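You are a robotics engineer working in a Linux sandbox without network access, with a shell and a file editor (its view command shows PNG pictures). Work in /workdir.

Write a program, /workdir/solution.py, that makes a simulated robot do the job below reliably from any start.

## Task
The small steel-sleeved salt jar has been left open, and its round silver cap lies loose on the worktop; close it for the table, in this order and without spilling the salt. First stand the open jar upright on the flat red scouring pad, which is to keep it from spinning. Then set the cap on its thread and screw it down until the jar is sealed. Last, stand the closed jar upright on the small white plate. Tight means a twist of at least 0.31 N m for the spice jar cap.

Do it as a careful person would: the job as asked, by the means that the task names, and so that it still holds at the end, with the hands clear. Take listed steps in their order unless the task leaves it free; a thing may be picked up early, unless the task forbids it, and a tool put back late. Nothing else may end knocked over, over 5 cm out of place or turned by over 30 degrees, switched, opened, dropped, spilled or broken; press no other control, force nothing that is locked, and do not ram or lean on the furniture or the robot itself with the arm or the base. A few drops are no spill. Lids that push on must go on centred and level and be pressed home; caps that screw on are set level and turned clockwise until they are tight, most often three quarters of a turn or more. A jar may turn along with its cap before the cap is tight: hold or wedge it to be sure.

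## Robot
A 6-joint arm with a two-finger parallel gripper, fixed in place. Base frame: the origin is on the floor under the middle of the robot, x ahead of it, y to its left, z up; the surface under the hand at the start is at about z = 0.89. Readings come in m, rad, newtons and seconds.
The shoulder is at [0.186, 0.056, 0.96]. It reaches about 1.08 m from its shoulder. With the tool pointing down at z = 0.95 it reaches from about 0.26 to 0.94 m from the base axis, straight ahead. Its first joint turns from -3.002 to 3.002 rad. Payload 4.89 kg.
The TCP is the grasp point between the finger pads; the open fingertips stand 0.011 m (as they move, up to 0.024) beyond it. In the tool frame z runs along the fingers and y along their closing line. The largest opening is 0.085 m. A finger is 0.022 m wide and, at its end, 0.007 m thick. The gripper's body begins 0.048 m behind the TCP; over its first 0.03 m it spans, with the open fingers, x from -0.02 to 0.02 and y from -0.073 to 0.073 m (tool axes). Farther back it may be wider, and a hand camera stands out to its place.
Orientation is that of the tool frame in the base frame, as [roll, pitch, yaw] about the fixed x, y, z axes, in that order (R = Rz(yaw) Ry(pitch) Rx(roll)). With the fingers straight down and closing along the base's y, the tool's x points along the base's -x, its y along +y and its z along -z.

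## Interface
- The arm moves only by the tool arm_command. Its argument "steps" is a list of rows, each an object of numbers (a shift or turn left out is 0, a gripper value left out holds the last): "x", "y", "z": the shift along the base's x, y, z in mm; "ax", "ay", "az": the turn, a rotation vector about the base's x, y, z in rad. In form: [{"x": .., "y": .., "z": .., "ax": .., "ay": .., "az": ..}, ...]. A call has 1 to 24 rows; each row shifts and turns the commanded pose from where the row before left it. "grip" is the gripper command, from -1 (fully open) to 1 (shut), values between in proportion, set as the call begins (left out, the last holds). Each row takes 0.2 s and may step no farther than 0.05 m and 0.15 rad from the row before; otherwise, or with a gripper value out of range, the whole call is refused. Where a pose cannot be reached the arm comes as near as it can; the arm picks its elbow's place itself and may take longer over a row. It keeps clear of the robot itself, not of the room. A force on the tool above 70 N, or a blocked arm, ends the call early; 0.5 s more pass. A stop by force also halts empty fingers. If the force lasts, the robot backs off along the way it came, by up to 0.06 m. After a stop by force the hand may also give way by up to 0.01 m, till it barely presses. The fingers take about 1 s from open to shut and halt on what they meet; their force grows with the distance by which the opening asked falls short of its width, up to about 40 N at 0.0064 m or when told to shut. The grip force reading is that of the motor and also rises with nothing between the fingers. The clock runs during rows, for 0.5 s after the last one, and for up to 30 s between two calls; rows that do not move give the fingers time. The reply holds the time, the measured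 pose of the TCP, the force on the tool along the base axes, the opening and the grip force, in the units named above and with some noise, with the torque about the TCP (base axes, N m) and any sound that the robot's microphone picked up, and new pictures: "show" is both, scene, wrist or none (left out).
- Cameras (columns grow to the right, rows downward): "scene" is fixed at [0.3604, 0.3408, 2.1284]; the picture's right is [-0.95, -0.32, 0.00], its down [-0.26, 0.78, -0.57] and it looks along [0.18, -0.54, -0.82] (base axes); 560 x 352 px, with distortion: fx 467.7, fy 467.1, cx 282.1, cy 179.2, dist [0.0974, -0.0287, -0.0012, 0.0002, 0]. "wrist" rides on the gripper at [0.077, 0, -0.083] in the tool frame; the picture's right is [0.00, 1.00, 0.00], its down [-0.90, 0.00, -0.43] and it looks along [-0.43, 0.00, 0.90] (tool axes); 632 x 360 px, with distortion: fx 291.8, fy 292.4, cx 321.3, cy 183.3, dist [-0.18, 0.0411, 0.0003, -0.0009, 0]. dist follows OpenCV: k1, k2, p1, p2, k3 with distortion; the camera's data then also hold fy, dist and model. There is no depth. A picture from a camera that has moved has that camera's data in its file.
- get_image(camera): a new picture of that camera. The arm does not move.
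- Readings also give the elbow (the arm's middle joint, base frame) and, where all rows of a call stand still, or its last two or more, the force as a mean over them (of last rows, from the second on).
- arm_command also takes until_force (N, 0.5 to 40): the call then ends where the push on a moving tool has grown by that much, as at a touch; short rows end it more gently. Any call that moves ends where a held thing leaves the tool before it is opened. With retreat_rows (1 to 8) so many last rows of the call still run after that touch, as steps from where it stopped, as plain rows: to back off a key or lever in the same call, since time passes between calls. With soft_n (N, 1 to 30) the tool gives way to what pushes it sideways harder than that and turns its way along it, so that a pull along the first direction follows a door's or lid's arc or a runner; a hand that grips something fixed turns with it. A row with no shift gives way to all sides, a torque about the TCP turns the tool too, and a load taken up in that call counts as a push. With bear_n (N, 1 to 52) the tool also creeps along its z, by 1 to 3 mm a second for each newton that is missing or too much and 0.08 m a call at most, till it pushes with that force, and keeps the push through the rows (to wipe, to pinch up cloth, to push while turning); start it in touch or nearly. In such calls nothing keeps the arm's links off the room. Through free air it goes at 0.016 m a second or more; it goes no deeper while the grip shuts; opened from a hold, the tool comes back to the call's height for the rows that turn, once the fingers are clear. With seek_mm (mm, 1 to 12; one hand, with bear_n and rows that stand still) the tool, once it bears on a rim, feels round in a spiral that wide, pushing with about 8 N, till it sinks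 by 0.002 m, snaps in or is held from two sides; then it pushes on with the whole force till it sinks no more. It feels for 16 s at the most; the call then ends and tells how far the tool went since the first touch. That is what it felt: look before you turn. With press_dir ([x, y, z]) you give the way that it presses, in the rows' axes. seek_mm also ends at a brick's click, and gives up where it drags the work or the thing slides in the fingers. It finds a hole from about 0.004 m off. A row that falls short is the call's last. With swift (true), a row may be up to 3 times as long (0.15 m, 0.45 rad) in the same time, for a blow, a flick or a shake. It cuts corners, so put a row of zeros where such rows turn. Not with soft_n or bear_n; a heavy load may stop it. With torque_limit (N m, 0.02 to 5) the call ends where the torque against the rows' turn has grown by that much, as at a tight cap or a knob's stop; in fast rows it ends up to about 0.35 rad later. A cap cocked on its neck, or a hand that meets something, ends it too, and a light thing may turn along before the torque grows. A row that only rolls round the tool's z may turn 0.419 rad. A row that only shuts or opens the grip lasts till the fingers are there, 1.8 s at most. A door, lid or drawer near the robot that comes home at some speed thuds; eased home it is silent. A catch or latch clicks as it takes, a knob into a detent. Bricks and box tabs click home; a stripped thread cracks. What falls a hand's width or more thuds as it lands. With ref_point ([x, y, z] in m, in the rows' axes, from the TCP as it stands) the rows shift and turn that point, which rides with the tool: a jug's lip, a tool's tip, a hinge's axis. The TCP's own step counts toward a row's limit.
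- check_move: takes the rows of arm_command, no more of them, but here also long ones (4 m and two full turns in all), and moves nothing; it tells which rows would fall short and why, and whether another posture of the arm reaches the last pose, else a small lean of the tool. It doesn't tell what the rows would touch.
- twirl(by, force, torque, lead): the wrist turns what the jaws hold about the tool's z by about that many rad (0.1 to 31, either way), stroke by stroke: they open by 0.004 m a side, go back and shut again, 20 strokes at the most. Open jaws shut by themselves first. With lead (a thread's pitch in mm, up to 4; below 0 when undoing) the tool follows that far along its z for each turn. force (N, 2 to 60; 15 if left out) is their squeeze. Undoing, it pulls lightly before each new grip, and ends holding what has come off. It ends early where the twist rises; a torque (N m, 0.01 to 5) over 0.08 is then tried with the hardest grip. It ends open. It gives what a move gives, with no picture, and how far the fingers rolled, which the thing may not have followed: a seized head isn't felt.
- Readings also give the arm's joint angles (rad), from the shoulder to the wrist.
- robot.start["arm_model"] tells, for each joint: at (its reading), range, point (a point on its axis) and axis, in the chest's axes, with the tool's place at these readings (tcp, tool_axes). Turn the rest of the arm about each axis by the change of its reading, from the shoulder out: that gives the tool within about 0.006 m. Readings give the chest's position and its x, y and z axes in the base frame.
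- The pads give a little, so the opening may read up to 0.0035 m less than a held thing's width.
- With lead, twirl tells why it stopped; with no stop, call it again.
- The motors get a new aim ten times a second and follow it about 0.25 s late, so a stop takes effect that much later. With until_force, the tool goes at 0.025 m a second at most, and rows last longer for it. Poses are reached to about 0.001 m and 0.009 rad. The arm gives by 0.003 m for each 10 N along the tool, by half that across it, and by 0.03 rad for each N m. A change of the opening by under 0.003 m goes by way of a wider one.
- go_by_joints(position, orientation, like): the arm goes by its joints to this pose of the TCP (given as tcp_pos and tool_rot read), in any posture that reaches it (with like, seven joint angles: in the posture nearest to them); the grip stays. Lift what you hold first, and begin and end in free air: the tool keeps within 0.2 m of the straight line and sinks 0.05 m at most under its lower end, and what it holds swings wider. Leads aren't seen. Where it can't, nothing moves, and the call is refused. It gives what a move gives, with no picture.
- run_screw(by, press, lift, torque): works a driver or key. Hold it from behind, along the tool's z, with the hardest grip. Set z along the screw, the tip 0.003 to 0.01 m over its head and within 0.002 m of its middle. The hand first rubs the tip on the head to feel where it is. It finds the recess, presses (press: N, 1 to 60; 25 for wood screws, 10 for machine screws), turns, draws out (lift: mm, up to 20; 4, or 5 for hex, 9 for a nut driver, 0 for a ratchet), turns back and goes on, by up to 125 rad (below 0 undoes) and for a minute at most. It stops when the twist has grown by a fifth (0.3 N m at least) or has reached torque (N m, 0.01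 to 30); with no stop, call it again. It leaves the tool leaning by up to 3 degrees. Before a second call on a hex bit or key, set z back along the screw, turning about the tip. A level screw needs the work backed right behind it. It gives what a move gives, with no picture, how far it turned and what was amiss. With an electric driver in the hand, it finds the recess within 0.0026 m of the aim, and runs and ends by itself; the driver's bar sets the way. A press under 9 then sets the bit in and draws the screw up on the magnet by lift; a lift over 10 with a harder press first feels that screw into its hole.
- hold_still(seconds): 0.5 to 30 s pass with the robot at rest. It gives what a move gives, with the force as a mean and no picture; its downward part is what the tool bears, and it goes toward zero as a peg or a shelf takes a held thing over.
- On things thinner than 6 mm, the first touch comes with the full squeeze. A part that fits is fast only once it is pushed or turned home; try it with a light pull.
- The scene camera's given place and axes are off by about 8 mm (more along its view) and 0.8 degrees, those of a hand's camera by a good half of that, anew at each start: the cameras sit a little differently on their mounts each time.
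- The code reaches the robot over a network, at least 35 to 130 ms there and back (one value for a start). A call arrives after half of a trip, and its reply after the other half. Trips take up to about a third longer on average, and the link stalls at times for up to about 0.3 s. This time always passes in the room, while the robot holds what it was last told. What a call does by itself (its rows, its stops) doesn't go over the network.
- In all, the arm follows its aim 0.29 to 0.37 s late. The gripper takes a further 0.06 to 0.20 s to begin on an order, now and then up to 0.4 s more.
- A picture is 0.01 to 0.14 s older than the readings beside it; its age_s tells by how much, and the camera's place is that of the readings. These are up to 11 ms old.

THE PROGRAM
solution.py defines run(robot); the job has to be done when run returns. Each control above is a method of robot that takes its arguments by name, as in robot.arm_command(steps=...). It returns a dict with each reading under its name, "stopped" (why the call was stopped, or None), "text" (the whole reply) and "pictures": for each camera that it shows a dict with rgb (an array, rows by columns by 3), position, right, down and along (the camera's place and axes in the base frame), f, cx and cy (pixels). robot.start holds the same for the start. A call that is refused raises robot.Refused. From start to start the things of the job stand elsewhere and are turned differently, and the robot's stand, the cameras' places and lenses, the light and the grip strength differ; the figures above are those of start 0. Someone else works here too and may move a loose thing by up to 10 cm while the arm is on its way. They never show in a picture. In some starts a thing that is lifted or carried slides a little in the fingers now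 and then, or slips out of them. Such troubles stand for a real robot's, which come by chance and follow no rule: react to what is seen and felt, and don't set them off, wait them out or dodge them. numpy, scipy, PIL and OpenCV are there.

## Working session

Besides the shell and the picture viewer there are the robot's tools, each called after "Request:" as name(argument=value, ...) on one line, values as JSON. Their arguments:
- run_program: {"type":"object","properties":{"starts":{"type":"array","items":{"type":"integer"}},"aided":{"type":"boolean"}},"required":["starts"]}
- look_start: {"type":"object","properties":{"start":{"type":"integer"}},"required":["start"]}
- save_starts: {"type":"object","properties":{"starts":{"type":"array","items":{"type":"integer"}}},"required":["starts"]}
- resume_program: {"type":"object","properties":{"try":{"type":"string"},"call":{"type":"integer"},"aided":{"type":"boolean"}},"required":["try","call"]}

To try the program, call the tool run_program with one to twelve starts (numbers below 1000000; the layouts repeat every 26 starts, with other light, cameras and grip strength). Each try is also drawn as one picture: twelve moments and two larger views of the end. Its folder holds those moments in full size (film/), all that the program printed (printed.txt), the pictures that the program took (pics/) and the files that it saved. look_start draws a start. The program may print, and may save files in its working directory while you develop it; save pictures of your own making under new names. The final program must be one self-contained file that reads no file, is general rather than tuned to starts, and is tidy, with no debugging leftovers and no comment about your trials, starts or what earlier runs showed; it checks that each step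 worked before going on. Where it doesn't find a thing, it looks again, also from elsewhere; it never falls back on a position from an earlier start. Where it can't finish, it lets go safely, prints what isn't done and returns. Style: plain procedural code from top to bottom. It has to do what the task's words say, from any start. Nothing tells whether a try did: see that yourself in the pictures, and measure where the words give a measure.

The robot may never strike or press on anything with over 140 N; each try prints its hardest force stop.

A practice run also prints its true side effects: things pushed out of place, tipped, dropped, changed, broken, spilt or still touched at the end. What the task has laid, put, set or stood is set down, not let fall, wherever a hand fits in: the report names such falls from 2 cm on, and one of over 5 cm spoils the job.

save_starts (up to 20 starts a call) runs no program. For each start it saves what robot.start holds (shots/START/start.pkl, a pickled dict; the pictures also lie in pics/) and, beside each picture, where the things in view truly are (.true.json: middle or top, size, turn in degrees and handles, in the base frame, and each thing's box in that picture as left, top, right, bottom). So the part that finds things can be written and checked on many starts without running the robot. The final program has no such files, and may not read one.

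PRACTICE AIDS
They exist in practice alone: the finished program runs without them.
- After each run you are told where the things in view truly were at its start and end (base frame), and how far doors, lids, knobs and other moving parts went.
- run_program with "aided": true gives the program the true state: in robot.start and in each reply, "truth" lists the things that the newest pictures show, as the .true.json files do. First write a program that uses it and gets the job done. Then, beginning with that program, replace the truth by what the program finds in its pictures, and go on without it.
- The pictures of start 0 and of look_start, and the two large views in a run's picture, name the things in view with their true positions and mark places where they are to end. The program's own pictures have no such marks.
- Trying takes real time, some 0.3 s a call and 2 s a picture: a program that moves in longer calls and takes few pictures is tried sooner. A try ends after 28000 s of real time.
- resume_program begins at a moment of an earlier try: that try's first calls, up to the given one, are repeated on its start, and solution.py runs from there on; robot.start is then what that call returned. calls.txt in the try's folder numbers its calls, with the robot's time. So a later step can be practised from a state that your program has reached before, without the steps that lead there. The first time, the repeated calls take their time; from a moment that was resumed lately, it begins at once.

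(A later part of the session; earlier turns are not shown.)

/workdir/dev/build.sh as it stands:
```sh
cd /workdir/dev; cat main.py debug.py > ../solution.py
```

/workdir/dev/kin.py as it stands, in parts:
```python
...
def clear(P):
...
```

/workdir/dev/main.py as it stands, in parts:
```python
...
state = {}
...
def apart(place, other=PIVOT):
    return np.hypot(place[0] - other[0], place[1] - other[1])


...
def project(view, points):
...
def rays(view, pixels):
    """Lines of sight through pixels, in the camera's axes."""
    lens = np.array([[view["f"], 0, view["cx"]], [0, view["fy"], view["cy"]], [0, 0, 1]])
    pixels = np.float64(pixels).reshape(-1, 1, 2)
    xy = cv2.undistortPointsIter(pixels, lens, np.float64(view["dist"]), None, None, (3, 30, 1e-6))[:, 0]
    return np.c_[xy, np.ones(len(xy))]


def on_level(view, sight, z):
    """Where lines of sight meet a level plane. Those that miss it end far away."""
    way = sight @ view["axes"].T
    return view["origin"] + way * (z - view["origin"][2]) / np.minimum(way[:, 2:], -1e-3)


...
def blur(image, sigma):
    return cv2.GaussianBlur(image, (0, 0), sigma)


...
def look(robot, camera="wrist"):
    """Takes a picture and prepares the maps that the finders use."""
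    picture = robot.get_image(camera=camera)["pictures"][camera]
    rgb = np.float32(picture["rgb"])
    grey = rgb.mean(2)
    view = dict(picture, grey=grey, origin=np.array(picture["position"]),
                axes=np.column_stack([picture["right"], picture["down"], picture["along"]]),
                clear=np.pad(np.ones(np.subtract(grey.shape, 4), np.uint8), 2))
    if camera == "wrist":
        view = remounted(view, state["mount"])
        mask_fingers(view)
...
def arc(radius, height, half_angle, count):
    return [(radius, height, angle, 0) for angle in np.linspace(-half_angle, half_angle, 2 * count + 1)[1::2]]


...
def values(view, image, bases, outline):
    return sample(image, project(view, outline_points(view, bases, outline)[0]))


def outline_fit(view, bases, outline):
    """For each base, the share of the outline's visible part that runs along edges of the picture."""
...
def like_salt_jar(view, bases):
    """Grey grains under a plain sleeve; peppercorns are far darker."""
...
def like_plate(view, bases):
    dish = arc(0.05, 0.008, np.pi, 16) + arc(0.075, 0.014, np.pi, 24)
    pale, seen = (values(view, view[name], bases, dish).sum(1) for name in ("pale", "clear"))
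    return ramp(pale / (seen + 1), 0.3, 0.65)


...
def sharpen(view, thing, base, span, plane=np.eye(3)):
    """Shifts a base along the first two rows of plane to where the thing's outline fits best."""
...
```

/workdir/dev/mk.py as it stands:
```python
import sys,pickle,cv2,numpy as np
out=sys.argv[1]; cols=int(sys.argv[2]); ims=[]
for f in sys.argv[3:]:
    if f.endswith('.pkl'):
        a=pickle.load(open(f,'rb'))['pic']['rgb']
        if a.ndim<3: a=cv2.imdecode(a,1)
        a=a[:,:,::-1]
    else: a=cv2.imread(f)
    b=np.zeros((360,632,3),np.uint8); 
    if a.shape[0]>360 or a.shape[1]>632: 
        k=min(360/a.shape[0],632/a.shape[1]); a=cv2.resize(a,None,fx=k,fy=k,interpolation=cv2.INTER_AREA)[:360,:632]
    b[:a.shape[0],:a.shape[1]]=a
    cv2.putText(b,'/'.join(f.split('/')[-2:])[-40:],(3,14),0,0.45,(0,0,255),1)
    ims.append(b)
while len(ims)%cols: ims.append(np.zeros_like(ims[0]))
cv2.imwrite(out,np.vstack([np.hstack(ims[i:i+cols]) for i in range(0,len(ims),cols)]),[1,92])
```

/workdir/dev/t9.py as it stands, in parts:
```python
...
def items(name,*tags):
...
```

```bash
cd /workdir && cat dev/kin.py; sed -n 1,8p runs/015_start9/calls.txt | cut -c1-300; grep -n "left the" runs/015_start9/calls.txt | cut -c1-600
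```

```text
import numpy as np
from lib import tool_axes
B=np.array([0.06,0,0.96])
def ik(p,R,base=(0,0,0)):
    """returns joint points; base=(x,y,yaw) of robot in world"""
    c,s=np.cos(base[2]),np.sin(base[2])
    O=np.array([base[0]+0.06*c,base[1]+0.06*s,0.96])
    z=R[:,2]; w2=p-0.242*z
    d=w2-O; r=np.hypot(d[0],d[1])
    if r<0.134: return None
    q1=np.arctan2(d[1],d[0])-np.arcsin(0.134/r)
    u=np.array([np.cos(q1),np.sin(q1),0]); n=np.array([-u[1],u[0],0])
    a=np.cross(z,n); a/=np.linalg.norm(a)       # wrist-2 axis, outward for tool down
    w1=w2-0.1*a; f=w1-0.127*n
    x,h=(f-O)@u,f[2]-O[2]; D=np.hypot(x,h)
    ce=(D*D-0.425**2-0.392**2)/(2*0.425*0.392)
    if abs(ce)>1: return None
    q4=np.arccos(ce); al=np.arctan2(h,x)+np.arctan2(0.392*np.sin(q4),0.425+0.392*ce)
    e=O+0.425*(np.cos(al)*u+np.sin(al)*np.array([0,0,1]))+0.007*n
    q2=np.pi/2-al
    pa=np.arctan2(a[2],a@u); q5=pa+q2+q4
    q6=np.arccos(np.clip(z@n,-1,1))
    return dict(q=np.array([q1-base[2],q2,q4,q5,q6]),e=e,f=f,w1=w1,w2=w2,a=a,n=n,z=z)
def seg(a,b,r,k=6): return [(*(a+(b-a)*t),r) for t in np.linspace(0,1,k)]
def spheres(p,R,half,base=(0,0,0)):
    K=ik(p,R,base)
    if K is None: return None,None
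    n,a,z=K['n'],K['a'],K['z']
    P={'fore':seg(K['e'],K['f'],0.04,14),'w1':seg(K['f']-0.02*n,K['w1'],0.043),'w2':seg(K['w1']-0.02*a,K['w2'],0.043),'w3':seg(K['w2']-0.02*z,p-0.1*z,0.042,10)}
    T=lambda x,y,zz:p+R@np.array([x,y,zz])
    dz=np.sqrt(0.0575**2-(0.037-(0.0427-half))**2)-0.044
    g=[]
    for sg in(-1,1):
        for x in(-0.007,0,0.007):
            g+=seg(T(x,sg*(half+0.004),0.007+dz),T(x,sg*(half+0.007),-0.024+dz),0.004)
        for x in(-0.008,0,0.008):
            g+=seg(T(x,sg*(half+0.008),-0.031+dz),T(x,sg*(half+0.0255),-0.04+dz),0.006,4)
            g+=seg(T(x,sg*(half+0.0255),-0.04+dz),T(x,sg*0.062,-0.084),0.006)
    P['fing']=g
    P['cam']=[(*T(0.08,0,-0.092),0.024)]
    P['box']=[(*T(-0.045,0,-0.10),0.022)]
    return {k:np.array(v) for k,v in P.items()},K
OBS={'pcorn':(0.933,-0.183,0.026,0.89,1.001),'pmill':(0.94,-0.238,0.03,0.89,1.08),'smill':(0.94,-0.307,0.03,0.89,1.08),
'ppot':(0.93,0.025,0.035,0.89,0.935),'spot':(0.81,0.06,0.035,0.89,0.935),'mug':(0.636,0.052,0.04,0.89,0.985),'mugh':(0.612,0.115,0.012,0.9,0.975),'tumb':(0.75,0.18,0.04,0.89,0.982),'jug':(0.9,0.19,0.06,0.89,1.035),'bowl':(0.64,0.27,0.065,0.89,0.952)}
def plank(name,x,y,w,t,z0):
    for i,s in enumerate(np.linspace(-(w-t)/2,(w-t)/2,5)):
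        OBS[f'{name}{i}']=(x+s*np.cos(np.radians(-38)),y+s*np.sin(np.radians(-38)),t/2,z0,1.46)
plank('wt',0.796,-0.244,0.116,0.008,1.187); plank('nt',0.794,-0.199,0.062,0.009,1.201); plank('ws',0.795,-0.295,0.055,0.007,1.117); plank('ss',0.796,-0.151,0.058,0.016,1.192); plank('la',0.793,-0.114,0.076,0.034,1.199)
OBS['scr']=(0.786,-0.332,0.021,1.27,1.46); OBS['cg']=(0.785,-0.434,0.06,1.26,1.46); OBS['rg']=(0.79,-0.55,0.06,1.1,1.46)
ON=list(OBS); OA=np.array([OBS[k] for k in ON])
def clear(P):
    best=(9,None,None)
    for k,S in P.items():
        dr=np.hypot(S[:,None,0]-OA[None,:,0],S[:,None,1]-OA[None,:,1])-OA[None,:,2]
        dz=np.maximum(OA[None,:,3]-S[:,None,2],S[:,None,2]-OA[None,:,4])
        d=np.where((dr>0)&(dz>0),np.hypot(dr,dz),np.maximum(dr,dz))-S[:,None,3]
        i=np.unravel_index(d.argmin(),d.shape)
        if d[i]<best[0]: best=(d[i],k,ON[i[1]])
        t=(S[:,2]-S[:,3]).min()-0.89
        if t<best[0]: best=(t,k,'top')
    return best
if __name__=='__main__':
    print(ik(np.array([0.9072,-0.0894,0.9544]),tool_axes(-0.1,np.radians(35.7)))['q'])
    jars=[(0.948,-0.114,0,-0.05),(0.969,-0.105,-0.05,0),(0.937,-0.096,0,0),(0.894,-0.107,0,0.05),(0.961,-0.059,-0.05,-0.05),(0.869,-0.097,0,0),(0.876,-0.058,0,0.05),(0.906,-0.061,-0.05,0)]
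    for dip,zz in((36,0.962),(42,0.966),(48,0.968)):
      print('dip',dip)
      for x,y,bx,by in jars:
        row=[]
        for h in(0,-10,-20,-30,-40,-50):
            R=tool_axes(np.radians(h),np.radians(dip)); u=np.array([np.cos(np.radians(h)),np.sin(np.radians(h)),0])
            w=(9,0,0)
            for back,up,half in((0,0,0.032),(0.02,0,0.032),(0.04,0.01,0.032),(0.08,0.02,0.032),(0,0.015,0.026),(0.05,0.02,0.026)):
                P,K=spheres(np.array([x,y,zz+up])-(back+0.003)*u,R,half,(bx,by,0))
                w=min(w,clear(P) if P else (-1,'ik','ik'))
            row.append(f'{w[0]*1000:4.0f} {w[1]:4s}/{w[2]:5s}')
        print(x,y,' | '.join(row))
1 2.3 s arm_command
2 2.4 s get_image
3 2.9 s get_image
4 5.0 s arm_command
5 5.0 s get_image
6 7.6 s arm_command
7 7.7 s get_image
8 9.6 s arm_command
```

```bash
cd /workdir && for s in 3 8; do grep -E "CAP|T cap|pic" runs/015_start$s/log.txt | grep -B2 -A8 "CAP None" | cut -c1-100 | head -14; echo; done; grep "find JAR 0" runs/015_start9/log.txt | tail -42 | awk '{printf "%.2f,%.2f:%s ",$3,$4,$7}'; echo; for s in 2 3 4 5 6 7 8 9 10 11 12 13; do grep -m2 "T jar" runs/015_start$s/log.txt | tr '\n' ' '; grep -m2 "T cap" runs/015_start$s/log.txt | tr '\n' ' '; echo; done
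```

```text
     find CAP 0.4398 -0.4041 0.8900 fit 0.68
  pic 23 look_towards wrist
     find CAP None fit 0.18
  pic 24 look_towards wrist
     find CAP 0.5901 -0.1297 0.8900 fit 0.56
  pic 25 look_towards wrist
     find CAP 0.5920 -0.1297 0.8900 fit 0.54
  pic 26 take_cap wrist
     find CAP 0.5902 -0.1292 0.8900 fit 0.64
  pic 27 take_cap wrist
     find CAP 0.5897 -0.1301 0.8900 fit 0.67

     find CAP 0.7055 -0.2839 0.8900 fit 0.79
  pic 20 look_towards wrist
     find CAP None fit 0.21
  pic 21 look_towards wrist
     find CAP 0.5408 -0.0798 0.8900 fit 0.60
  pic 22 look_towards wrist
     find CAP 0.5403 -0.0792 0.8900 fit 0.57
  pic 23 take_cap wrist
     find CAP 0.5400 -0.0792 0.8900 fit 0.64
  pic 24 take_cap wrist
     find CAP 0.5402 -0.0793 0.8900 fit 0.79

0.65,0.38:0.45 0.82,0.03:0.51 0.65,0.06:0.56 0.66,0.04:0.54 0.80,0.70:0.43 0.66,0.04:0.51 0.65,0.06:0.56 0.66,0.04:0.63 0.95,-0.31:0.51 0.99,-0.18:0.44 0.96,-0.20:0.51 0.82,0.03:0.57 0.98,-0.19:0.62 0.98,-0.18:0.45 0.98,-0.19:0.55 0.98,-0.17:0.46 0.66,0.04:0.51 0.83,0.04:0.50 0.80,0.70:0.45 0.65,0.38:0.46 0.82,0.03:0.49 0.66,0.06:0.51 0.66,0.03:0.50 0.98,-0.18:0.64 0.99,-0.18:0.58 1.00,-0.20:0.44 0.97,-0.17:0.43 0.99,-0.18:0.47 0.97,-0.17:0.44 0.98,-0.18:0.43 1.00,-0.20:0.45 0.97,-0.17:0.44 0.66,0.04:0.54 0.84,0.04:0.52 0.66,0.03:0.45 0.98,-0.18:0.59 0.65,0.38:0.45 0.82,0.03:0.48 0.66,0.04:0.53 0.80,0.70:0.48 0.66,0.04:0.50 0.66,0.04:0.62 
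    T jar 0.948 -0.014 0.938 104.0 0     T jar 0.898 -0.009 0.964 104.0 1     T cap 0.590 -0.080 0.897 -90.0 0     T cap 0.466 -0.097 1.019 151.0 0 
    T jar 0.936 -0.070 0.938 -100.0 0     T jar 0.888 -0.063 0.964 -100.0 0     T cap 0.590 -0.130 0.897 -90.0 0     T cap 0.440 -0.232 1.017 -90.0 0 
    T jar 0.908 -0.046 0.938 -65.0 0     T jar 0.859 -0.035 0.965 -64.0 0     T cap 0.540 -0.080 0.897 -90.0 0     T cap 0.708 -0.133 1.019 -90.0 0 
    T jar 0.885 -0.143 0.938 -58.0 0     T jar 0.836 -0.130 0.964 -56.0 1     T cap 0.540 -0.180 0.897 -90.0 0     T cap 0.419 -0.265 1.019 130.0 1 
    T jar 0.936 -0.148 0.938 -80.0 0     T jar 0.888 -0.135 0.964 -81.0 0     T cap 0.590 -0.180 0.897 -90.0 0     T cap 0.456 -0.270 1.017 -89.0 0 
    T jar 0.690 -0.674 0.938 101.0 0     T jar 0.664 -0.632 0.964 101.0 1     T cap 0.361 -0.403 0.897 -135.0 0     T cap 0.348 -0.519 1.019 18.0 0 
    T jar 0.948 -0.064 0.938 -92.0 0     T jar 0.903 -0.043 0.964 -92.0 0     T cap 0.540 -0.080 0.897 -90.0 0     T cap 0.649 -0.287 1.019 -84.0 0 
    T jar 1.019 -0.105 0.938 143.0 0     T jar 0.977 -0.080 0.964 143.0 0     T cap 0.590 -0.130 0.897 -90.0 0     T cap 0.425 -0.119 1.014 168.0 0 
    T jar 0.937 -0.096 0.938 133.0 0     T jar 0.889 -0.082 0.964 132.0 1     T cap 0.540 -0.130 0.897 -90.0 0     T cap 0.677 -0.364 1.020 -90.0 0 
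    T jar 1.011 -0.009 0.938 -22.0 0     T jar 0.963 -0.006 0.964 -22.0 0     T cap 0.590 -0.080 0.897 -90.0 0     T cap 0.717 -0.069 1.018 12.0 0 
    T jar 0.907 -0.086 0.938 111.0 0     T jar 0.859 -0.076 0.964 111.0 0     T cap 0.540 -0.130 0.897 -90.0 0     T cap 0.669 -0.125 1.011 11.0 0 
    T jar 0.885 -0.038 0.938 -91.0 0     T jar 0.836 -0.031 0.964 -90.0 0     T cap 0.540 -0.080 0.897 -90.0 0     T cap 0.553 -0.136 1.018 83.0 0 
```

```bash
cd /workdir && grep -B1 -E "find JAR 0.9[5-9]|find JAR 1.0" runs/015_start9/log.txt | grep -v "^--" | paste - - | awk '{print $2,$3,$7,$8,$11}' | tail -22 | tr '\n' ';'; grep -E "take_jar" runs/015_start9/log.txt | tail -14 | cut -c1-120
```

```text
12 take_jar 1.0195 -0.1051 0.76;13 take_jar 1.0189 -0.1052 0.70;14 take_jar 1.0177 -0.1043 0.65;49 look_towards 0.9883 -0.1889 0.61;71 look_towards 0.9513 -0.3062 0.51;72 sight_jar 0.9893 -0.1820 0.44;73 take_jar 0.9571 -0.1961 0.51;81 look_towards 0.9841 -0.1871 0.62;82 sight_jar 0.9850 -0.1786 0.45;83 take_jar 0.9843 -0.1861 0.55;84 take_jar 0.9820 -0.1744 0.46;106 look_towards 0.9833 -0.1832 0.64;107 sight_jar 0.9880 -0.1841 0.58;108 take_jar 0.9973 -0.1984 0.44;109 take_jar 0.9692 -0.1707 0.43;110 sight_jar 0.9864 -0.1786 0.47;111 take_jar 1.0017 -0.1939 0.45;112 take_jar 0.9707 -0.1711 0.44;113 sight_jar 0.9847 -0.1787 0.43;114 take_jar 0.9955 -0.1964 0.45;115 take_jar 0.9693 -0.1711 0.44;125 look_towards 0.9792 -0.1835 0.59;  pic 108 take_jar wrist
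398.0 take_jar.m n4 | 0.9577 -0.1707 0.9689 | -0.632 0.732 | F -0.3 0.4 -0.3 Tz -0.03 w 0.0611 g 0.2 q7 0.253 
399.1 take_jar.m n2 | 0.9567 -0.1689 0.9678 | -0.630 0.732 | F 0.2 0.1 0.4 Tz 0.0 w 0.0616 g 0.1 q7 0.253 
  pic 109 take_jar wrist
407.9 take_jar.g n1 | 0.7522 -0.1291 1.0603 | -0.188 0.868 | F -0.6 -0.7 -0.9 Tz -0.01 w 0.0614 g 0.0 q7 -0.187 
409.8 take_jar.m n6 | 0.9057 -0.1196 1.0109 | -0.626 0.735 | F 0.7 0.3 -0.3 Tz 0.06 w 0.0613 g 0.0 q7 0.283 
  pic 111 take_jar wrist
411.6 take_jar.m n4 | 0.9607 -0.1660 0.9674 | -0.625 0.735 | F 0.3 0.0 -0.1 Tz 0.01 w 0.0613 g 0.2 q7 0.255 
  pic 112 take_jar wrist
420.3 take_jar.g n1 | 0.7552 -0.1295 1.0603 | -0.185 0.869 | F 0.0 -0.4 -0.1 Tz -0.03 w 0.0613 g 0.1 q7 -0.19 
422.0 take_jar.m n5 | 0.9023 -0.1211 1.0113 | -0.624 0.737 | F -0.1 0.4 -0.5 Tz 0.01 w 0.0613 g 0.1 q7 0.283 
  pic 114 take_jar wrist
423.7 take_jar.m n4 | 0.9560 -0.1669 0.9688 | -0.629 0.732 | F 0.2 0.3 0.0 Tz 0.03 w 0.0613 g 0.1 q7 0.253 
  pic 115 take_jar wrist
```

```bash
cd /workdir && python dev/mk.py /tmp/a.jpg 2 runs/015_start9/{106,107,108,109,11,12}_*.pkl
```

```text
(no output)
```

View /tmp/a.jpg

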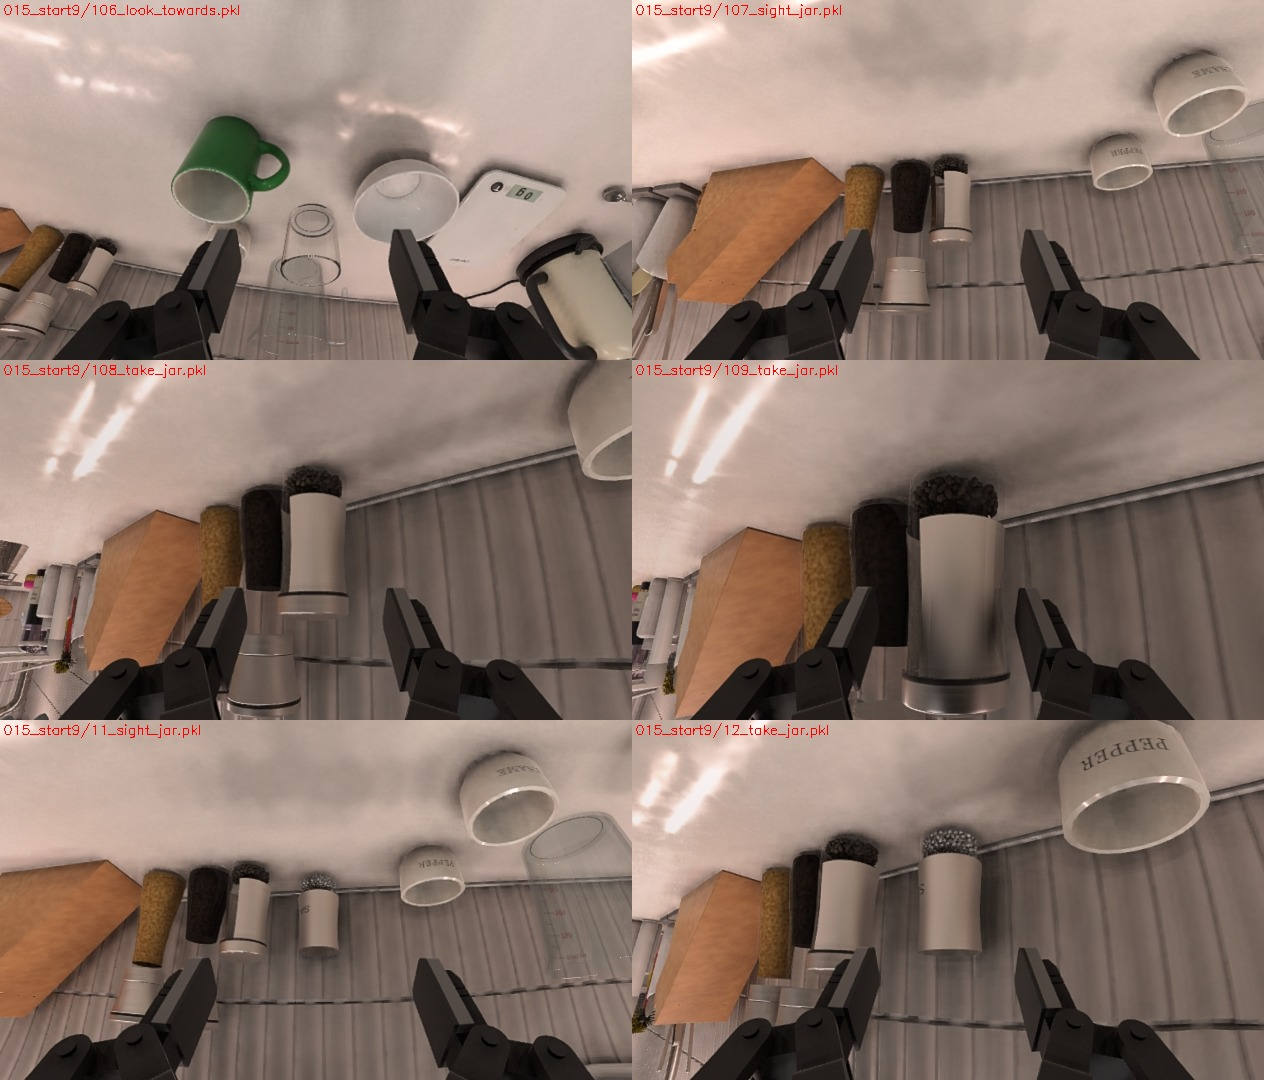

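```bash
cd /workdir/dev && cat > h.py <<'EOF'
import sys,glob,pickle,cv2,numpy as np,importlib
sys.path.insert(0,'/workdir/dev')
import main as M
class Fake:
    def __init__(s,p): s.p=p
    def get_image(s,camera): return {'pictures':{camera:s.p}}
def load(f):
    d=pickle.load(open(f,'rb')); p=dict(d['pic']); p['rgb']=cv2.imdecode(p['rgb'],1)
    M.state.clear(); M.state.update(d['state'],reply=d['r'])
    return M.look(Fake(p),d['camera']),d
def files(batches,*tags):
    out=[]
    for b in batches.split(','):
        for t in tags: out+=glob.glob(f'/workdir/runs/{b}/[0-9]*_{t}.pkl' if '_' in b else f'/workdir/runs/{b}_start*/[0-9]*_{t}.pkl')
    return sorted(out)
def nm(f): return f.split('/')[-2].replace('_start','/')+'/'+f.split('/')[-1][:-4]
def peaks(view,thing,level,near=None,K=12,rad=0.14):
    height=np.median([p[1] for p in thing['outline']]); rows,cols=view['grey'].shape
    bases=M.on_level(view,M.rays(view,np.mgrid[0:cols:2,0:rows:2].reshape(2,-1).T),level+height)
    away=np.linalg.norm((bases-(M.PIVOT if near is None else near))*M.LEVEL,axis=1)
    bases=bases[(away<(1.05 if near is None else rad))&(bases[:,2]<level+height+1e-4)]-height*M.UP
    if not len(bases): return []
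    fits=M.outline_fit(view,bases,thing['outline']); out=[]
    for _ in range(K):
        b=bases[fits.argmax()]
        if fits.max()<0.15: break
        fits[np.linalg.norm(bases-b,axis=1)<0.025]=0
        out.append(M.sharpen(view,thing,b,0.02*np.linalg.norm(b-view['origin'])))
    return out
EOF
cat > u1.py <<'EOF'
from h import *
R=[]
fs=files('014,015','look_towards','sight_jar','take_jar','stand_jar')
for f in fs:
    v,d=load(f); T=d['T']
    if 'jar' not in T or not d['state']['mount'].any(): continue
    j=np.array(T['jar']['centre']); lev=round(j[2]-0.048,3)
    if not 0.885<lev<0.902: lev=0.89
    s=f.split('/')[-2]
    for b,fit in peaks(v,M.JAR,lev,K=8):
        if fit<0.33: continue
        bases=b[None]
        foot=[p for h in(0.009,0.013,0.017,0.021) for p in M.arc(0.022,h,0.9,8)]
        sl=[p for h in(0.034,0.046,0.058,0.07) for p in M.arc(0.024,h,0.9,6)]
        grain=np.abs(M.blur(v['grey'],0.6)-M.blur(v['grey'],2))
        F,S,FG,SG=[M.values(v,im,bases,part)[0] for im in(v['grey'],grain) for part in(foot,sl)]
        rgb=np.float32(v['rgb']); ch=np.array([[np.median(M.values(v,rgb[...,c],bases,part)[0]) for c in range(3)] for part in(foot,sl)])
        R.append(dict(f=nm(f),b=b,fit=fit,err=M.apart(b,j) if T['jar']['tilt']<5 else 9,dist=np.linalg.norm(b-v['origin']),F=F,S=S,FG=FG,SG=SG,white=v['white'],ch=ch,like=M.like_salt_jar(v,bases)[0],pc=M.apart(b,T['pcorn']['centre']) if 'pcorn' in T else 9))
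pickle.dump(R,open('u1.pkl','wb'))
print(len(fs),len(R))
EOF
time python u1.py
cat > u2.py <<'EOF'
import pickle,numpy as np
R=pickle.load(open('u1.pkl','rb'))
q=lambda a,p:np.percentile(a,p)+0.1
def feats(r): return dict(fit=r['fit'],like=r['like'],sc=r['fit']*r['like'],r75=q(r['F'],75)/q(r['S'],75),r50=q(r['F'],50)/q(r['S'],75),fw=q(r['F'],50)/r['white'],f75w=q(r['F'],75)/r['white'],sw=q(r['S'],75)/r['white'],fg=q(r['FG'],75)/q(r['F'],75),fg40=q(r['FG'],40)/q(r['F'],50),sg=q(r['SG'],75)/q(r['S'],75),blue=(r['ch'][0,2]/r['ch'][0,0])/(r['ch'][1,2]/r['ch'][1,0]))
for name,sel in(('true near',lambda r:r['err']<0.012 and r['dist']<0.4),('true far',lambda r:r['err']<0.02 and r['dist']>=0.4),('pcorn',lambda r:r['pc']<0.015),('other',lambda r:r['err']>0.04 and r['pc']>0.015 and r['fit']*r['like']>0.3)):
    X=[feats(r) for r in R if sel(r)]; print(name,len(X))
    for k in X[0]: print('  ',k,np.round(np.percentile([x[k] for x in X],[0,2,10,50,90,98,100]),3))
for r in sorted([r for r in R if r['err']>0.04],key=lambda r:-r['fit']*r['like'])[:14]: print(r['f'],r['b'].round(2),round(r['dist'],2),{k:round(float(v),2) for k,v in feats(r).items() if k in('fit','sc','r75','r50','fg','fg40','sg','blue')})
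EOF
python u2.py
```

```text
318 2394
true near 152
   fit [0.527 0.555 0.601 0.728 0.814 0.851 0.864]
   like [0.    0.651 1.    1.    1.    1.    1.   ]
   sc [0.    0.519 0.596 0.726 0.814 0.851 0.864]
   r75 [0.404 0.452 0.477 0.564 0.664 0.749 1.094]
   r50 [0.31  0.348 0.368 0.451 0.55  0.605 1.021]
   fw [0.223 0.235 0.262 0.335 0.42  0.433 0.477]
   f75w [0.238 0.306 0.341 0.403 0.498 0.546 0.592]
   sw [0.351 0.537 0.641 0.752 0.82  0.866 0.959]
   fg [0.074 0.089 0.123 0.17  0.226 0.261 0.311]
   fg40 [0.03  0.052 0.077 0.116 0.16  0.189 0.254]
   sg [0.003 0.003 0.004 0.007 0.015 0.023 0.085]
   blue [0.502 0.898 0.951 1.05  1.124 1.144 1.272]
true far 28
   fit [0.521 0.536 0.61  0.709 0.773 0.799 0.805]
   like [0.    0.061 1.    1.    1.    1.    1.   ]
   sc [0.    0.032 0.61  0.709 0.773 0.799 0.805]
   r75 [0.338 0.346 0.514 0.564 0.64  0.661 0.664]
   r50 [0.309 0.318 0.411 0.497 0.581 0.605 0.613]
   fw [0.241 0.243 0.311 0.371 0.443 0.455 0.462]
   f75w [0.261 0.264 0.383 0.442 0.483 0.501 0.509]
   sw [0.692 0.702 0.72  0.761 0.8   0.82  0.839]
   fg [0.083 0.097 0.113 0.176 0.235 0.287 0.299]
   fg40 [0.038 0.05  0.07  0.105 0.145 0.171 0.178]
   sg [0.004 0.004 0.006 0.01  0.017 0.038 0.045]
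   blue [0.477 0.484 0.992 1.063 1.105 1.129 1.133]
pcorn 116
   fit [0.517 0.521 0.549 0.622 0.755 0.777 0.898]
   like [0. 0. 0. 0. 0. 0. 0.]
   sc [0. 0. 0. 0. 0. 0. 0.]
   r75 [0.169 0.197 0.214 0.237 0.268 0.297 0.311]
   r50 [0.123 0.144 0.164 0.198 0.227 0.24  0.251]
   fw [0.096 0.106 0.118 0.147 0.163 0.173 0.188]
   f75w [0.13  0.144 0.153 0.175 0.196 0.214 0.224]
   sw [0.587 0.599 0.664 0.74  0.802 0.84  0.887]
   fg [0.089 0.106 0.163 0.257 0.476 0.663 0.71 ]
   fg40 [0.057 0.081 0.1   0.153 0.237 0.277 0.358]
   sg [0.003 0.004 0.006 0.031 0.068 0.086 0.106]
   blue [0.726 0.763 0.836 0.895 0.935 0.98  1.024]
other 50
   fit [0.33  0.336 0.381 0.526 0.621 0.675 0.684]
   like [0.519 0.576 0.655 0.993 1.    1.    1.   ]
   sc [0.31  0.33  0.35  0.423 0.542 0.616 0.684]
   r75 [0.492 0.496 0.615 0.697 0.902 0.943 0.945]
   r50 [0.309 0.314 0.429 0.541 0.782 0.815 0.846]
   fw [0.202 0.218 0.297 0.498 0.644 0.729 0.974]
   f75w [0.218 0.293 0.405 0.661 0.768 0.846 1.139]
   sw [0.254 0.402 0.64  0.914 1.092 1.162 1.273]
   fg [0.046 0.051 0.059 0.1   0.163 0.26  0.368]
   fg40 [0.013 0.019 0.029 0.055 0.102 0.231 0.382]
   sg [0.007 0.007 0.009 0.025 0.043 0.046 0.046]
   blue [0.424 0.565 0.938 0.975 1.089 1.179 1.457]
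015/12/29_take_jar [ 0.64 -0.39  0.9 ] 0.28 {'fit': 0.68, 'sc': 0.68, 'r75': 0.62, 'r50': 0.47, 'fg': 0.07, 'fg40': 0.04, 'sg': 0.02, 'blue': 1.06}
015/5/30_take_jar [ 0.54 -0.46  0.9 ] 0.32 {'fit': 0.64, 'sc': 0.61, 'r75': 0.71, 'r50': 0.59, 'fg': 0.07, 'fg40': 0.05, 'sg': 0.03, 'blue': 1.09}
015/7/30_take_jar [ 0.19 -0.72  0.9 ] 0.29 {'fit': 0.6, 'sc': 0.6, 'r75': 0.8, 'r50': 0.63, 'fg': 0.08, 'fg40': 0.06, 'sg': 0.03, 'blue': 0.95}
015/6/29_take_jar [ 0.51 -0.46  0.9 ] 0.37 {'fit': 0.57, 'sc': 0.57, 'r75': 0.55, 'r50': 0.53, 'fg': 0.07, 'fg40': 0.03, 'sg': 0.03, 'blue': 0.98}
015/9/118_sight_jar [0.64 0.38 0.89] 0.44 {'fit': 0.55, 'sc': 0.55, 'r75': 0.7, 'r50': 0.46, 'fg': 0.07, 'fg40': 0.06, 'sg': 0.02, 'blue': 0.94}
015/9/140_sight_jar [0.64 0.39 0.89] 0.45 {'fit': 0.54, 'sc': 0.54, 'r75': 0.67, 'r50': 0.43, 'fg': 0.11, 'fg40': 0.1, 'sg': 0.02, 'blue': 0.94}
015/9/65_sight_jar [0.64 0.38 0.89] 0.45 {'fit': 0.54, 'sc': 0.54, 'r75': 0.65, 'r50': 0.43, 'fg': 0.1, 'fg40': 0.07, 'sg': 0.02, 'blue': 0.94}
015/3/34_take_jar [ 0.69 -0.41  0.9 ] 0.37 {'fit': 0.53, 'sc': 0.53, 'r75': 0.82, 'r50': 0.57, 'fg': 0.09, 'fg40': 0.06, 'sg': 0.03, 'blue': 0.97}
015/8/32_take_jar [ 0.68 -0.44  0.9 ] 0.22 {'fit': 0.57, 'sc': 0.53, 'r75': 0.68, 'r50': 0.62, 'fg': 0.06, 'fg40': 0.02, 'sg': 0.03, 'blue': 0.97}
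015/9/88_sight_jar [0.64 0.39 0.89] 0.45 {'fit': 0.53, 'sc': 0.53, 'r75': 0.65, 'r50': 0.45, 'fg': 0.11, 'fg40': 0.08, 'sg': 0.01, 'blue': 0.93}
015/9/59_sight_jar [0.64 0.37 0.89] 0.45 {'fit': 0.53, 'sc': 0.53, 'r75': 0.67, 'r50': 0.44, 'fg': 0.06, 'fg40': 0.06, 'sg': 0.02, 'blue': 0.94}
015/9/104_sight_jar [0.64 0.37 0.89] 0.45 {'fit': 0.51, 'sc': 0.51, 'r75': 0.63, 'r50': 0.46, 'fg': 0.07, 'fg40': 0.05, 'sg': 0.01, 'blue': 0.94}
015/7/29_take_jar [ 0.21 -0.72  0.9 ] 0.32 {'fit': 0.65, 'sc': 0.51, 'r75': 0.79, 'r50': 0.6, 'fg': 0.07, 'fg40': 0.07, 'sg': 0.04, 'blue': 1.01}
015/9/134_sight_jar [0.64 0.37 0.89] 0.45 {'fit': 0.54, 'sc': 0.51, 'r75': 0.68, 'r50': 0.46, 'fg': 0.06, 'fg40': 0.05, 'sg': 0.02, 'blue': 0.95}
real	2m26.746s
user	2m19.458s
sys	0m10.783s
```

```bash
cd /workdir/dev && cat >> u2.py <<'EOF'
print()
ramp=lambda v,a,b:np.clip((v-a)/(b-a),0,1)
def sc(r):
    x=feats(r); return x['fit']*ramp(x['r75'],.32,.42)*ramp(x['r75'],1.0,.8)*ramp(x['fg'],.045,.09)*ramp(x['sg'],.05,.025)*ramp(x['fw'],.7,.5)
for r in sorted([r for r in R if r['err']<0.02],key=sc)[:9]: print('T',r['f'],round(r['err'],3),round(r['dist'],2),round(sc(r),2),{k:round(float(v),2) for k,v in feats(r).items() if k in('fit','r75','r50','fg','fw','sg','blue')})
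for r in sorted([r for r in R if r['err']>0.04],key=lambda r:-sc(r))[:8]: print('F',r['f'],r['b'].round(2),round(r['dist'],2),round(sc(r),2),{k:round(float(v),2) for k,v in feats(r).items() if k in('fit','r75','r50','fg','fw','sg','blue')})
EOF
python u2.py | tail -17
```

```text
T 014/1/21_look_towards 0.018 0.38 0.0 {'fit': 0.44, 'r75': 0.55, 'r50': 0.52, 'fw': 0.25, 'fg': 0.06, 'sg': 0.09, 'blue': 0.45}
T 015/11/19_look_towards 0.016 0.37 0.0 {'fit': 0.63, 'r75': 0.45, 'r50': 0.42, 'fw': 0.25, 'fg': 0.06, 'sg': 0.05, 'blue': 0.42}
T 015/2/22_look_towards 0.006 0.31 0.0 {'fit': 0.6, 'r75': 0.73, 'r50': 0.68, 'fw': 0.24, 'fg': 0.08, 'sg': 0.09, 'blue': 0.9}
T 015/3/23_look_towards 0.003 0.32 0.0 {'fit': 0.54, 'r75': 1.09, 'r50': 1.02, 'fw': 0.39, 'fg': 0.1, 'sg': 0.06, 'blue': 1.27}
T 015/4/26_look_towards 0.017 0.4 0.0 {'fit': 0.43, 'r75': 0.46, 'r50': 0.45, 'fw': 0.31, 'fg': 0.04, 'sg': 0.08, 'blue': 0.47}
T 015/10/28_look_towards 0.019 0.43 0.02 {'fit': 0.55, 'r75': 0.34, 'r50': 0.31, 'fw': 0.24, 'fg': 0.11, 'sg': 0.05, 'blue': 0.48}
T 015/13/20_look_towards 0.01 0.34 0.02 {'fit': 0.56, 'r75': 0.61, 'r50': 0.58, 'fw': 0.22, 'fg': 0.07, 'sg': 0.05, 'blue': 0.5}
T 015/8/22_look_towards 0.019 0.44 0.1 {'fit': 0.52, 'r75': 0.35, 'r50': 0.33, 'fw': 0.24, 'fg': 0.08, 'sg': 0.03, 'blue': 0.49}
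T 015/2/11_take_jar 0.001 0.17 0.53 {'fit': 0.53, 'r75': 0.6, 'r50': 0.48, 'fw': 0.37, 'fg': 0.17, 'sg': 0.01, 'blue': 1.1}
F 015/9/140_sight_jar [0.64 0.39 0.89] 0.45 0.54 {'fit': 0.54, 'r75': 0.67, 'r50': 0.43, 'fw': 0.43, 'fg': 0.11, 'sg': 0.02, 'blue': 0.94}
F 015/9/65_sight_jar [0.64 0.38 0.89] 0.45 0.54 {'fit': 0.54, 'r75': 0.65, 'r50': 0.43, 'fw': 0.43, 'fg': 0.1, 'sg': 0.02, 'blue': 0.94}
F 015/9/88_sight_jar [0.64 0.39 0.89] 0.45 0.53 {'fit': 0.53, 'r75': 0.65, 'r50': 0.45, 'fw': 0.45, 'fg': 0.11, 'sg': 0.01, 'blue': 0.93}
F 015/9/97_look_towards [0.65 0.38 0.89] 0.5 0.46 {'fit': 0.46, 'r75': 0.66, 'r50': 0.49, 'fw': 0.46, 'fg': 0.11, 'sg': 0.01, 'blue': 0.95}
F 015/4/40_stand_jar [ 0.86 -0.59  0.9 ] 0.66 0.45 {'fit': 0.45, 'r75': 0.68, 'r50': 0.62, 'fw': 0.46, 'fg': 0.15, 'sg': 0.02, 'blue': 1.05}
F 015/11/25_look_towards [ 0.52 -0.71  0.9 ] 0.52 0.43 {'fit': 0.43, 'r75': 0.65, 'r50': 0.43, 'fw': 0.34, 'fg': 0.11, 'sg': 0.02, 'blue': 1.09}
F 015/5/27_look_towards [ 0.48 -0.77  0.9 ] 0.54 0.42 {'fit': 0.42, 'r75': 0.63, 'r50': 0.46, 'fw': 0.35, 'fg': 0.14, 'sg': 0.02, 'blue': 1.11}
F 015/6/08_look_towards [0.65 0.33 0.89] 0.45 0.4 {'fit': 0.49, 'r75': 0.7, 'r50': 0.52, 'fw': 0.5, 'fg': 0.08, 'sg': 0.02, 'blue': 0.94}/workdir/dev/u2.py:4: RuntimeWarning: invalid value encountered in scalar divide
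  def feats(r): return dict(fit=r['fit'],like=r['like'],sc=r['fit']*r['like'],r75=q(r['F'],75)/q(r['S'],75),r50=q(r['F'],50)/q(r['S'],75),fw=q(r['F'],50)/r['white'],f75w=q(r['F'],75)/r['white'],sw=q(r['S'],75)/r['white'],fg=q(r['FG'],75)/q(r['F'],75),fg40=q(r['FG'],40)/q(r['F'],50),sg=q(r['SG'],75)/q(r['S'],75),blue=(r['ch'][0,2]/r['ch'][0,0])/(r['ch'][1,2]/r['ch'][1,0]))
```

```bash
cd /workdir/dev && cat > u3.py <<'EOF'
from h import *
def edges(v,sig,soft):
    rgb=np.float32(v['rgb']); clear=v['clear']
    smooth=M.blur(np.log(rgb+25),sig)
    gx,gy=(cv2.Sobel(smooth,cv2.CV_32F,*o)/8 for o in((1,0),(0,1)))
    size=np.sqrt((gx*gx+gy*gy).mean(2))+1e-6; w=clear/(size*(size+soft))
    return dict(v,edges=np.dstack([(gx*gx-gy*gy).mean(2)*w,(2*gx*gy).mean(2)*w,clear]))
rows=[]
var=[(0.9,0.008,0.089,0.02),(0.9,0.003,0.089,0.02),(1.3,0.002,0.089,0.02),(0.9,0.003,0.09,0.019)]
for f in files('014,015','carry'):
    v,d=load(f); T=d['T']
    if d['state']['plate'] is None or d['camera']!='wrist': continue
    if int(f.split('/')[-1].split('_')[0])>44: continue
    p=np.array(T['plate']['centre']); j=np.array(T['jar']['centre'])
    a=np.linspace(0,6.28,24); pts=np.array([j+[0.028*np.cos(t),0.028*np.sin(t),z] for t in a for z in(-0.05,0.04)])
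    cv2.fillConvexPoly(v['clear'],cv2.convexHull(np.int32(M.project(v,pts))),0)
    out=[]
    for sig,soft,r,h in var:
        w=edges(v,sig,soft); th=dict(M.PLATE,outline=M.arc(r,h,np.pi,64))
        P=peaks(w,th,0.89,p,K=5)
        P=[(b,fit*M.like_plate(w,b[None])[0]) for b,fit in P]
        t=[(fit,b) for b,fit in P if M.apart(b,p)<0.015]; fl=[fit for b,fit in P if M.apart(b,p)>0.025]
        tf=max(t,key=lambda x:x[0]) if t else (0,p)
        out.append((tf[0],max(fl+[0]),M.apart(tf[1],p)))
    rows.append((nm(f),M.apart(j,p),np.array(out)))
A=np.array([r[2] for r in rows]); D=np.array([r[1] for r in rows])
for lo,hi in((0,0.03),(0.03,0.15),(0.15,0.3),(0.3,1)):
    s=(D>=lo)&(D<hi); print(lo,hi,s.sum())
    for i,x in enumerate(var): print('  ',x,'true',np.percentile(A[s,i,0],[0,10,50]).round(2),'false',np.percentile(A[s,i,1],[50,90,100]).round(2),'margin',np.percentile(A[s,i,0]-A[s,i,1],[0,10]).round(2),'err',np.percentile(A[s,i,2],[50,100]).round(4))
for r in rows:
    if r[2][1,0]-r[2][1,1]<0.1: print(r[0],round(r[1],2),r[2][1].round(2))
EOF
time python u3.py
```

```text
0 0.03 25
   (0.9, 0.008, 0.089, 0.02) true [0.34 0.34 0.39] false [0.24 0.33 0.34] margin [0.07 0.09] err [0.0016 0.0075]
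   (0.9, 0.003, 0.089, 0.02) true [0.41 0.44 0.47] false [0.28 0.38 0.39] margin [0.09 0.12] err [0.0016 0.0075]
   (1.3, 0.002, 0.089, 0.02) true [0.42 0.45 0.51] false [0.31 0.4  0.41] margin [0.08 0.1 ] err [0.0015 0.0058]
   (0.9, 0.003, 0.09, 0.019) true [0.41 0.44 0.48] false [0.28 0.37 0.39] margin [0.08 0.13] err [0.0018 0.0063]
0.03 0.15 22
   (0.9, 0.008, 0.089, 0.02) true [0.34 0.38 0.51] false [0.27 0.32 0.35] margin [0.07 0.11] err [0.0015 0.0066]
   (0.9, 0.003, 0.089, 0.02) true [0.4  0.48 0.59] false [0.34 0.38 0.42] margin [0.08 0.16] err [0.0014 0.0076]
   (1.3, 0.002, 0.089, 0.02) true [0.42 0.49 0.59] false [0.36 0.43 0.45] margin [0.06 0.14] err [0.0013 0.0075]
   (0.9, 0.003, 0.09, 0.019) true [0.4  0.48 0.59] false [0.34 0.38 0.42] margin [0.08 0.16] err [0.0021 0.0062]
0.15 0.3 16
   (0.9, 0.008, 0.089, 0.02) true [0.   0.   0.28] false [0.32 0.42 0.44] margin [-0.34 -0.3 ] err [0.0018 0.0147]
   (0.9, 0.003, 0.089, 0.02) true [0.   0.   0.33] false [0.39 0.52 0.54] margin [-0.41 -0.37] err [0.0015 0.0148]
   (1.3, 0.002, 0.089, 0.02) true [0.   0.   0.19] false [0.41 0.56 0.58] margin [-0.44 -0.4 ] err [0.0008 0.0107]
   (0.9, 0.003, 0.09, 0.019) true [0.   0.   0.33] false [0.39 0.5  0.54] margin [-0.41 -0.37] err [0.0025 0.014 ]
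0.3 1 12
   (0.9, 0.008, 0.089, 0.02) true [0.   0.   0.49] false [0.37 0.43 0.51] margin [-0.39 -0.32] err [0.0025 0.0125]
   (0.9, 0.003, 0.089, 0.02) true [0.   0.   0.51] false [0.43 0.49 0.5 ] margin [-0.49 -0.43] err [0.0016 0.0086]
   (1.3, 0.002, 0.089, 0.02) true [0.   0.   0.52] false [0.46 0.54 0.56] margin [-0.55 -0.44] err [0.0018 0.0088]
   (0.9, 0.003, 0.09, 0.019) true [0.   0.   0.61] false [0.43 0.5  0.5 ] margin [-0.4  -0.33] err [0.0058 0.0143]
014/0/33_carry 0.35 [0.   0.25 0.  ]
014/0/34_carry 0.24 [0.   0.41 0.  ]
014/1/32_carry 0.3 [0.   0.33 0.  ]
014/1/33_carry 0.2 [0.34 0.33 0.01]
015/10/33_carry 0.21 [0.   0.35 0.  ]
015/10/34_carry 0.11 [0.4  0.32 0.  ]
015/11/30_carry 0.45 [0.   0.36 0.  ]
015/11/31_carry 0.34 [0.   0.43 0.  ]
015/11/34_carry 0.0 [0.47 0.37 0.  ]
015/13/31_carry 0.29 [0.32 0.4  0.01]
015/13/32_carry 0.19 [0.62 0.54 0.  ]
015/3/36_carry 0.43 [0.   0.49 0.  ]
015/3/38_carry 0.22 [0.   0.36 0.  ]
015/3/43_carry 0.0 [0.41 0.32 0.  ]
015/4/32_carry 0.39 [0. 0. 0.]
015/4/33_carry 0.29 [0. 0. 0.]
015/4/34_carry 0.19 [0.   0.35 0.  ]
015/5/33_carry 0.22 [0.   0.39 0.  ]
real	1m15.815s
user	1m13.081s
sys	0m5.134s
```

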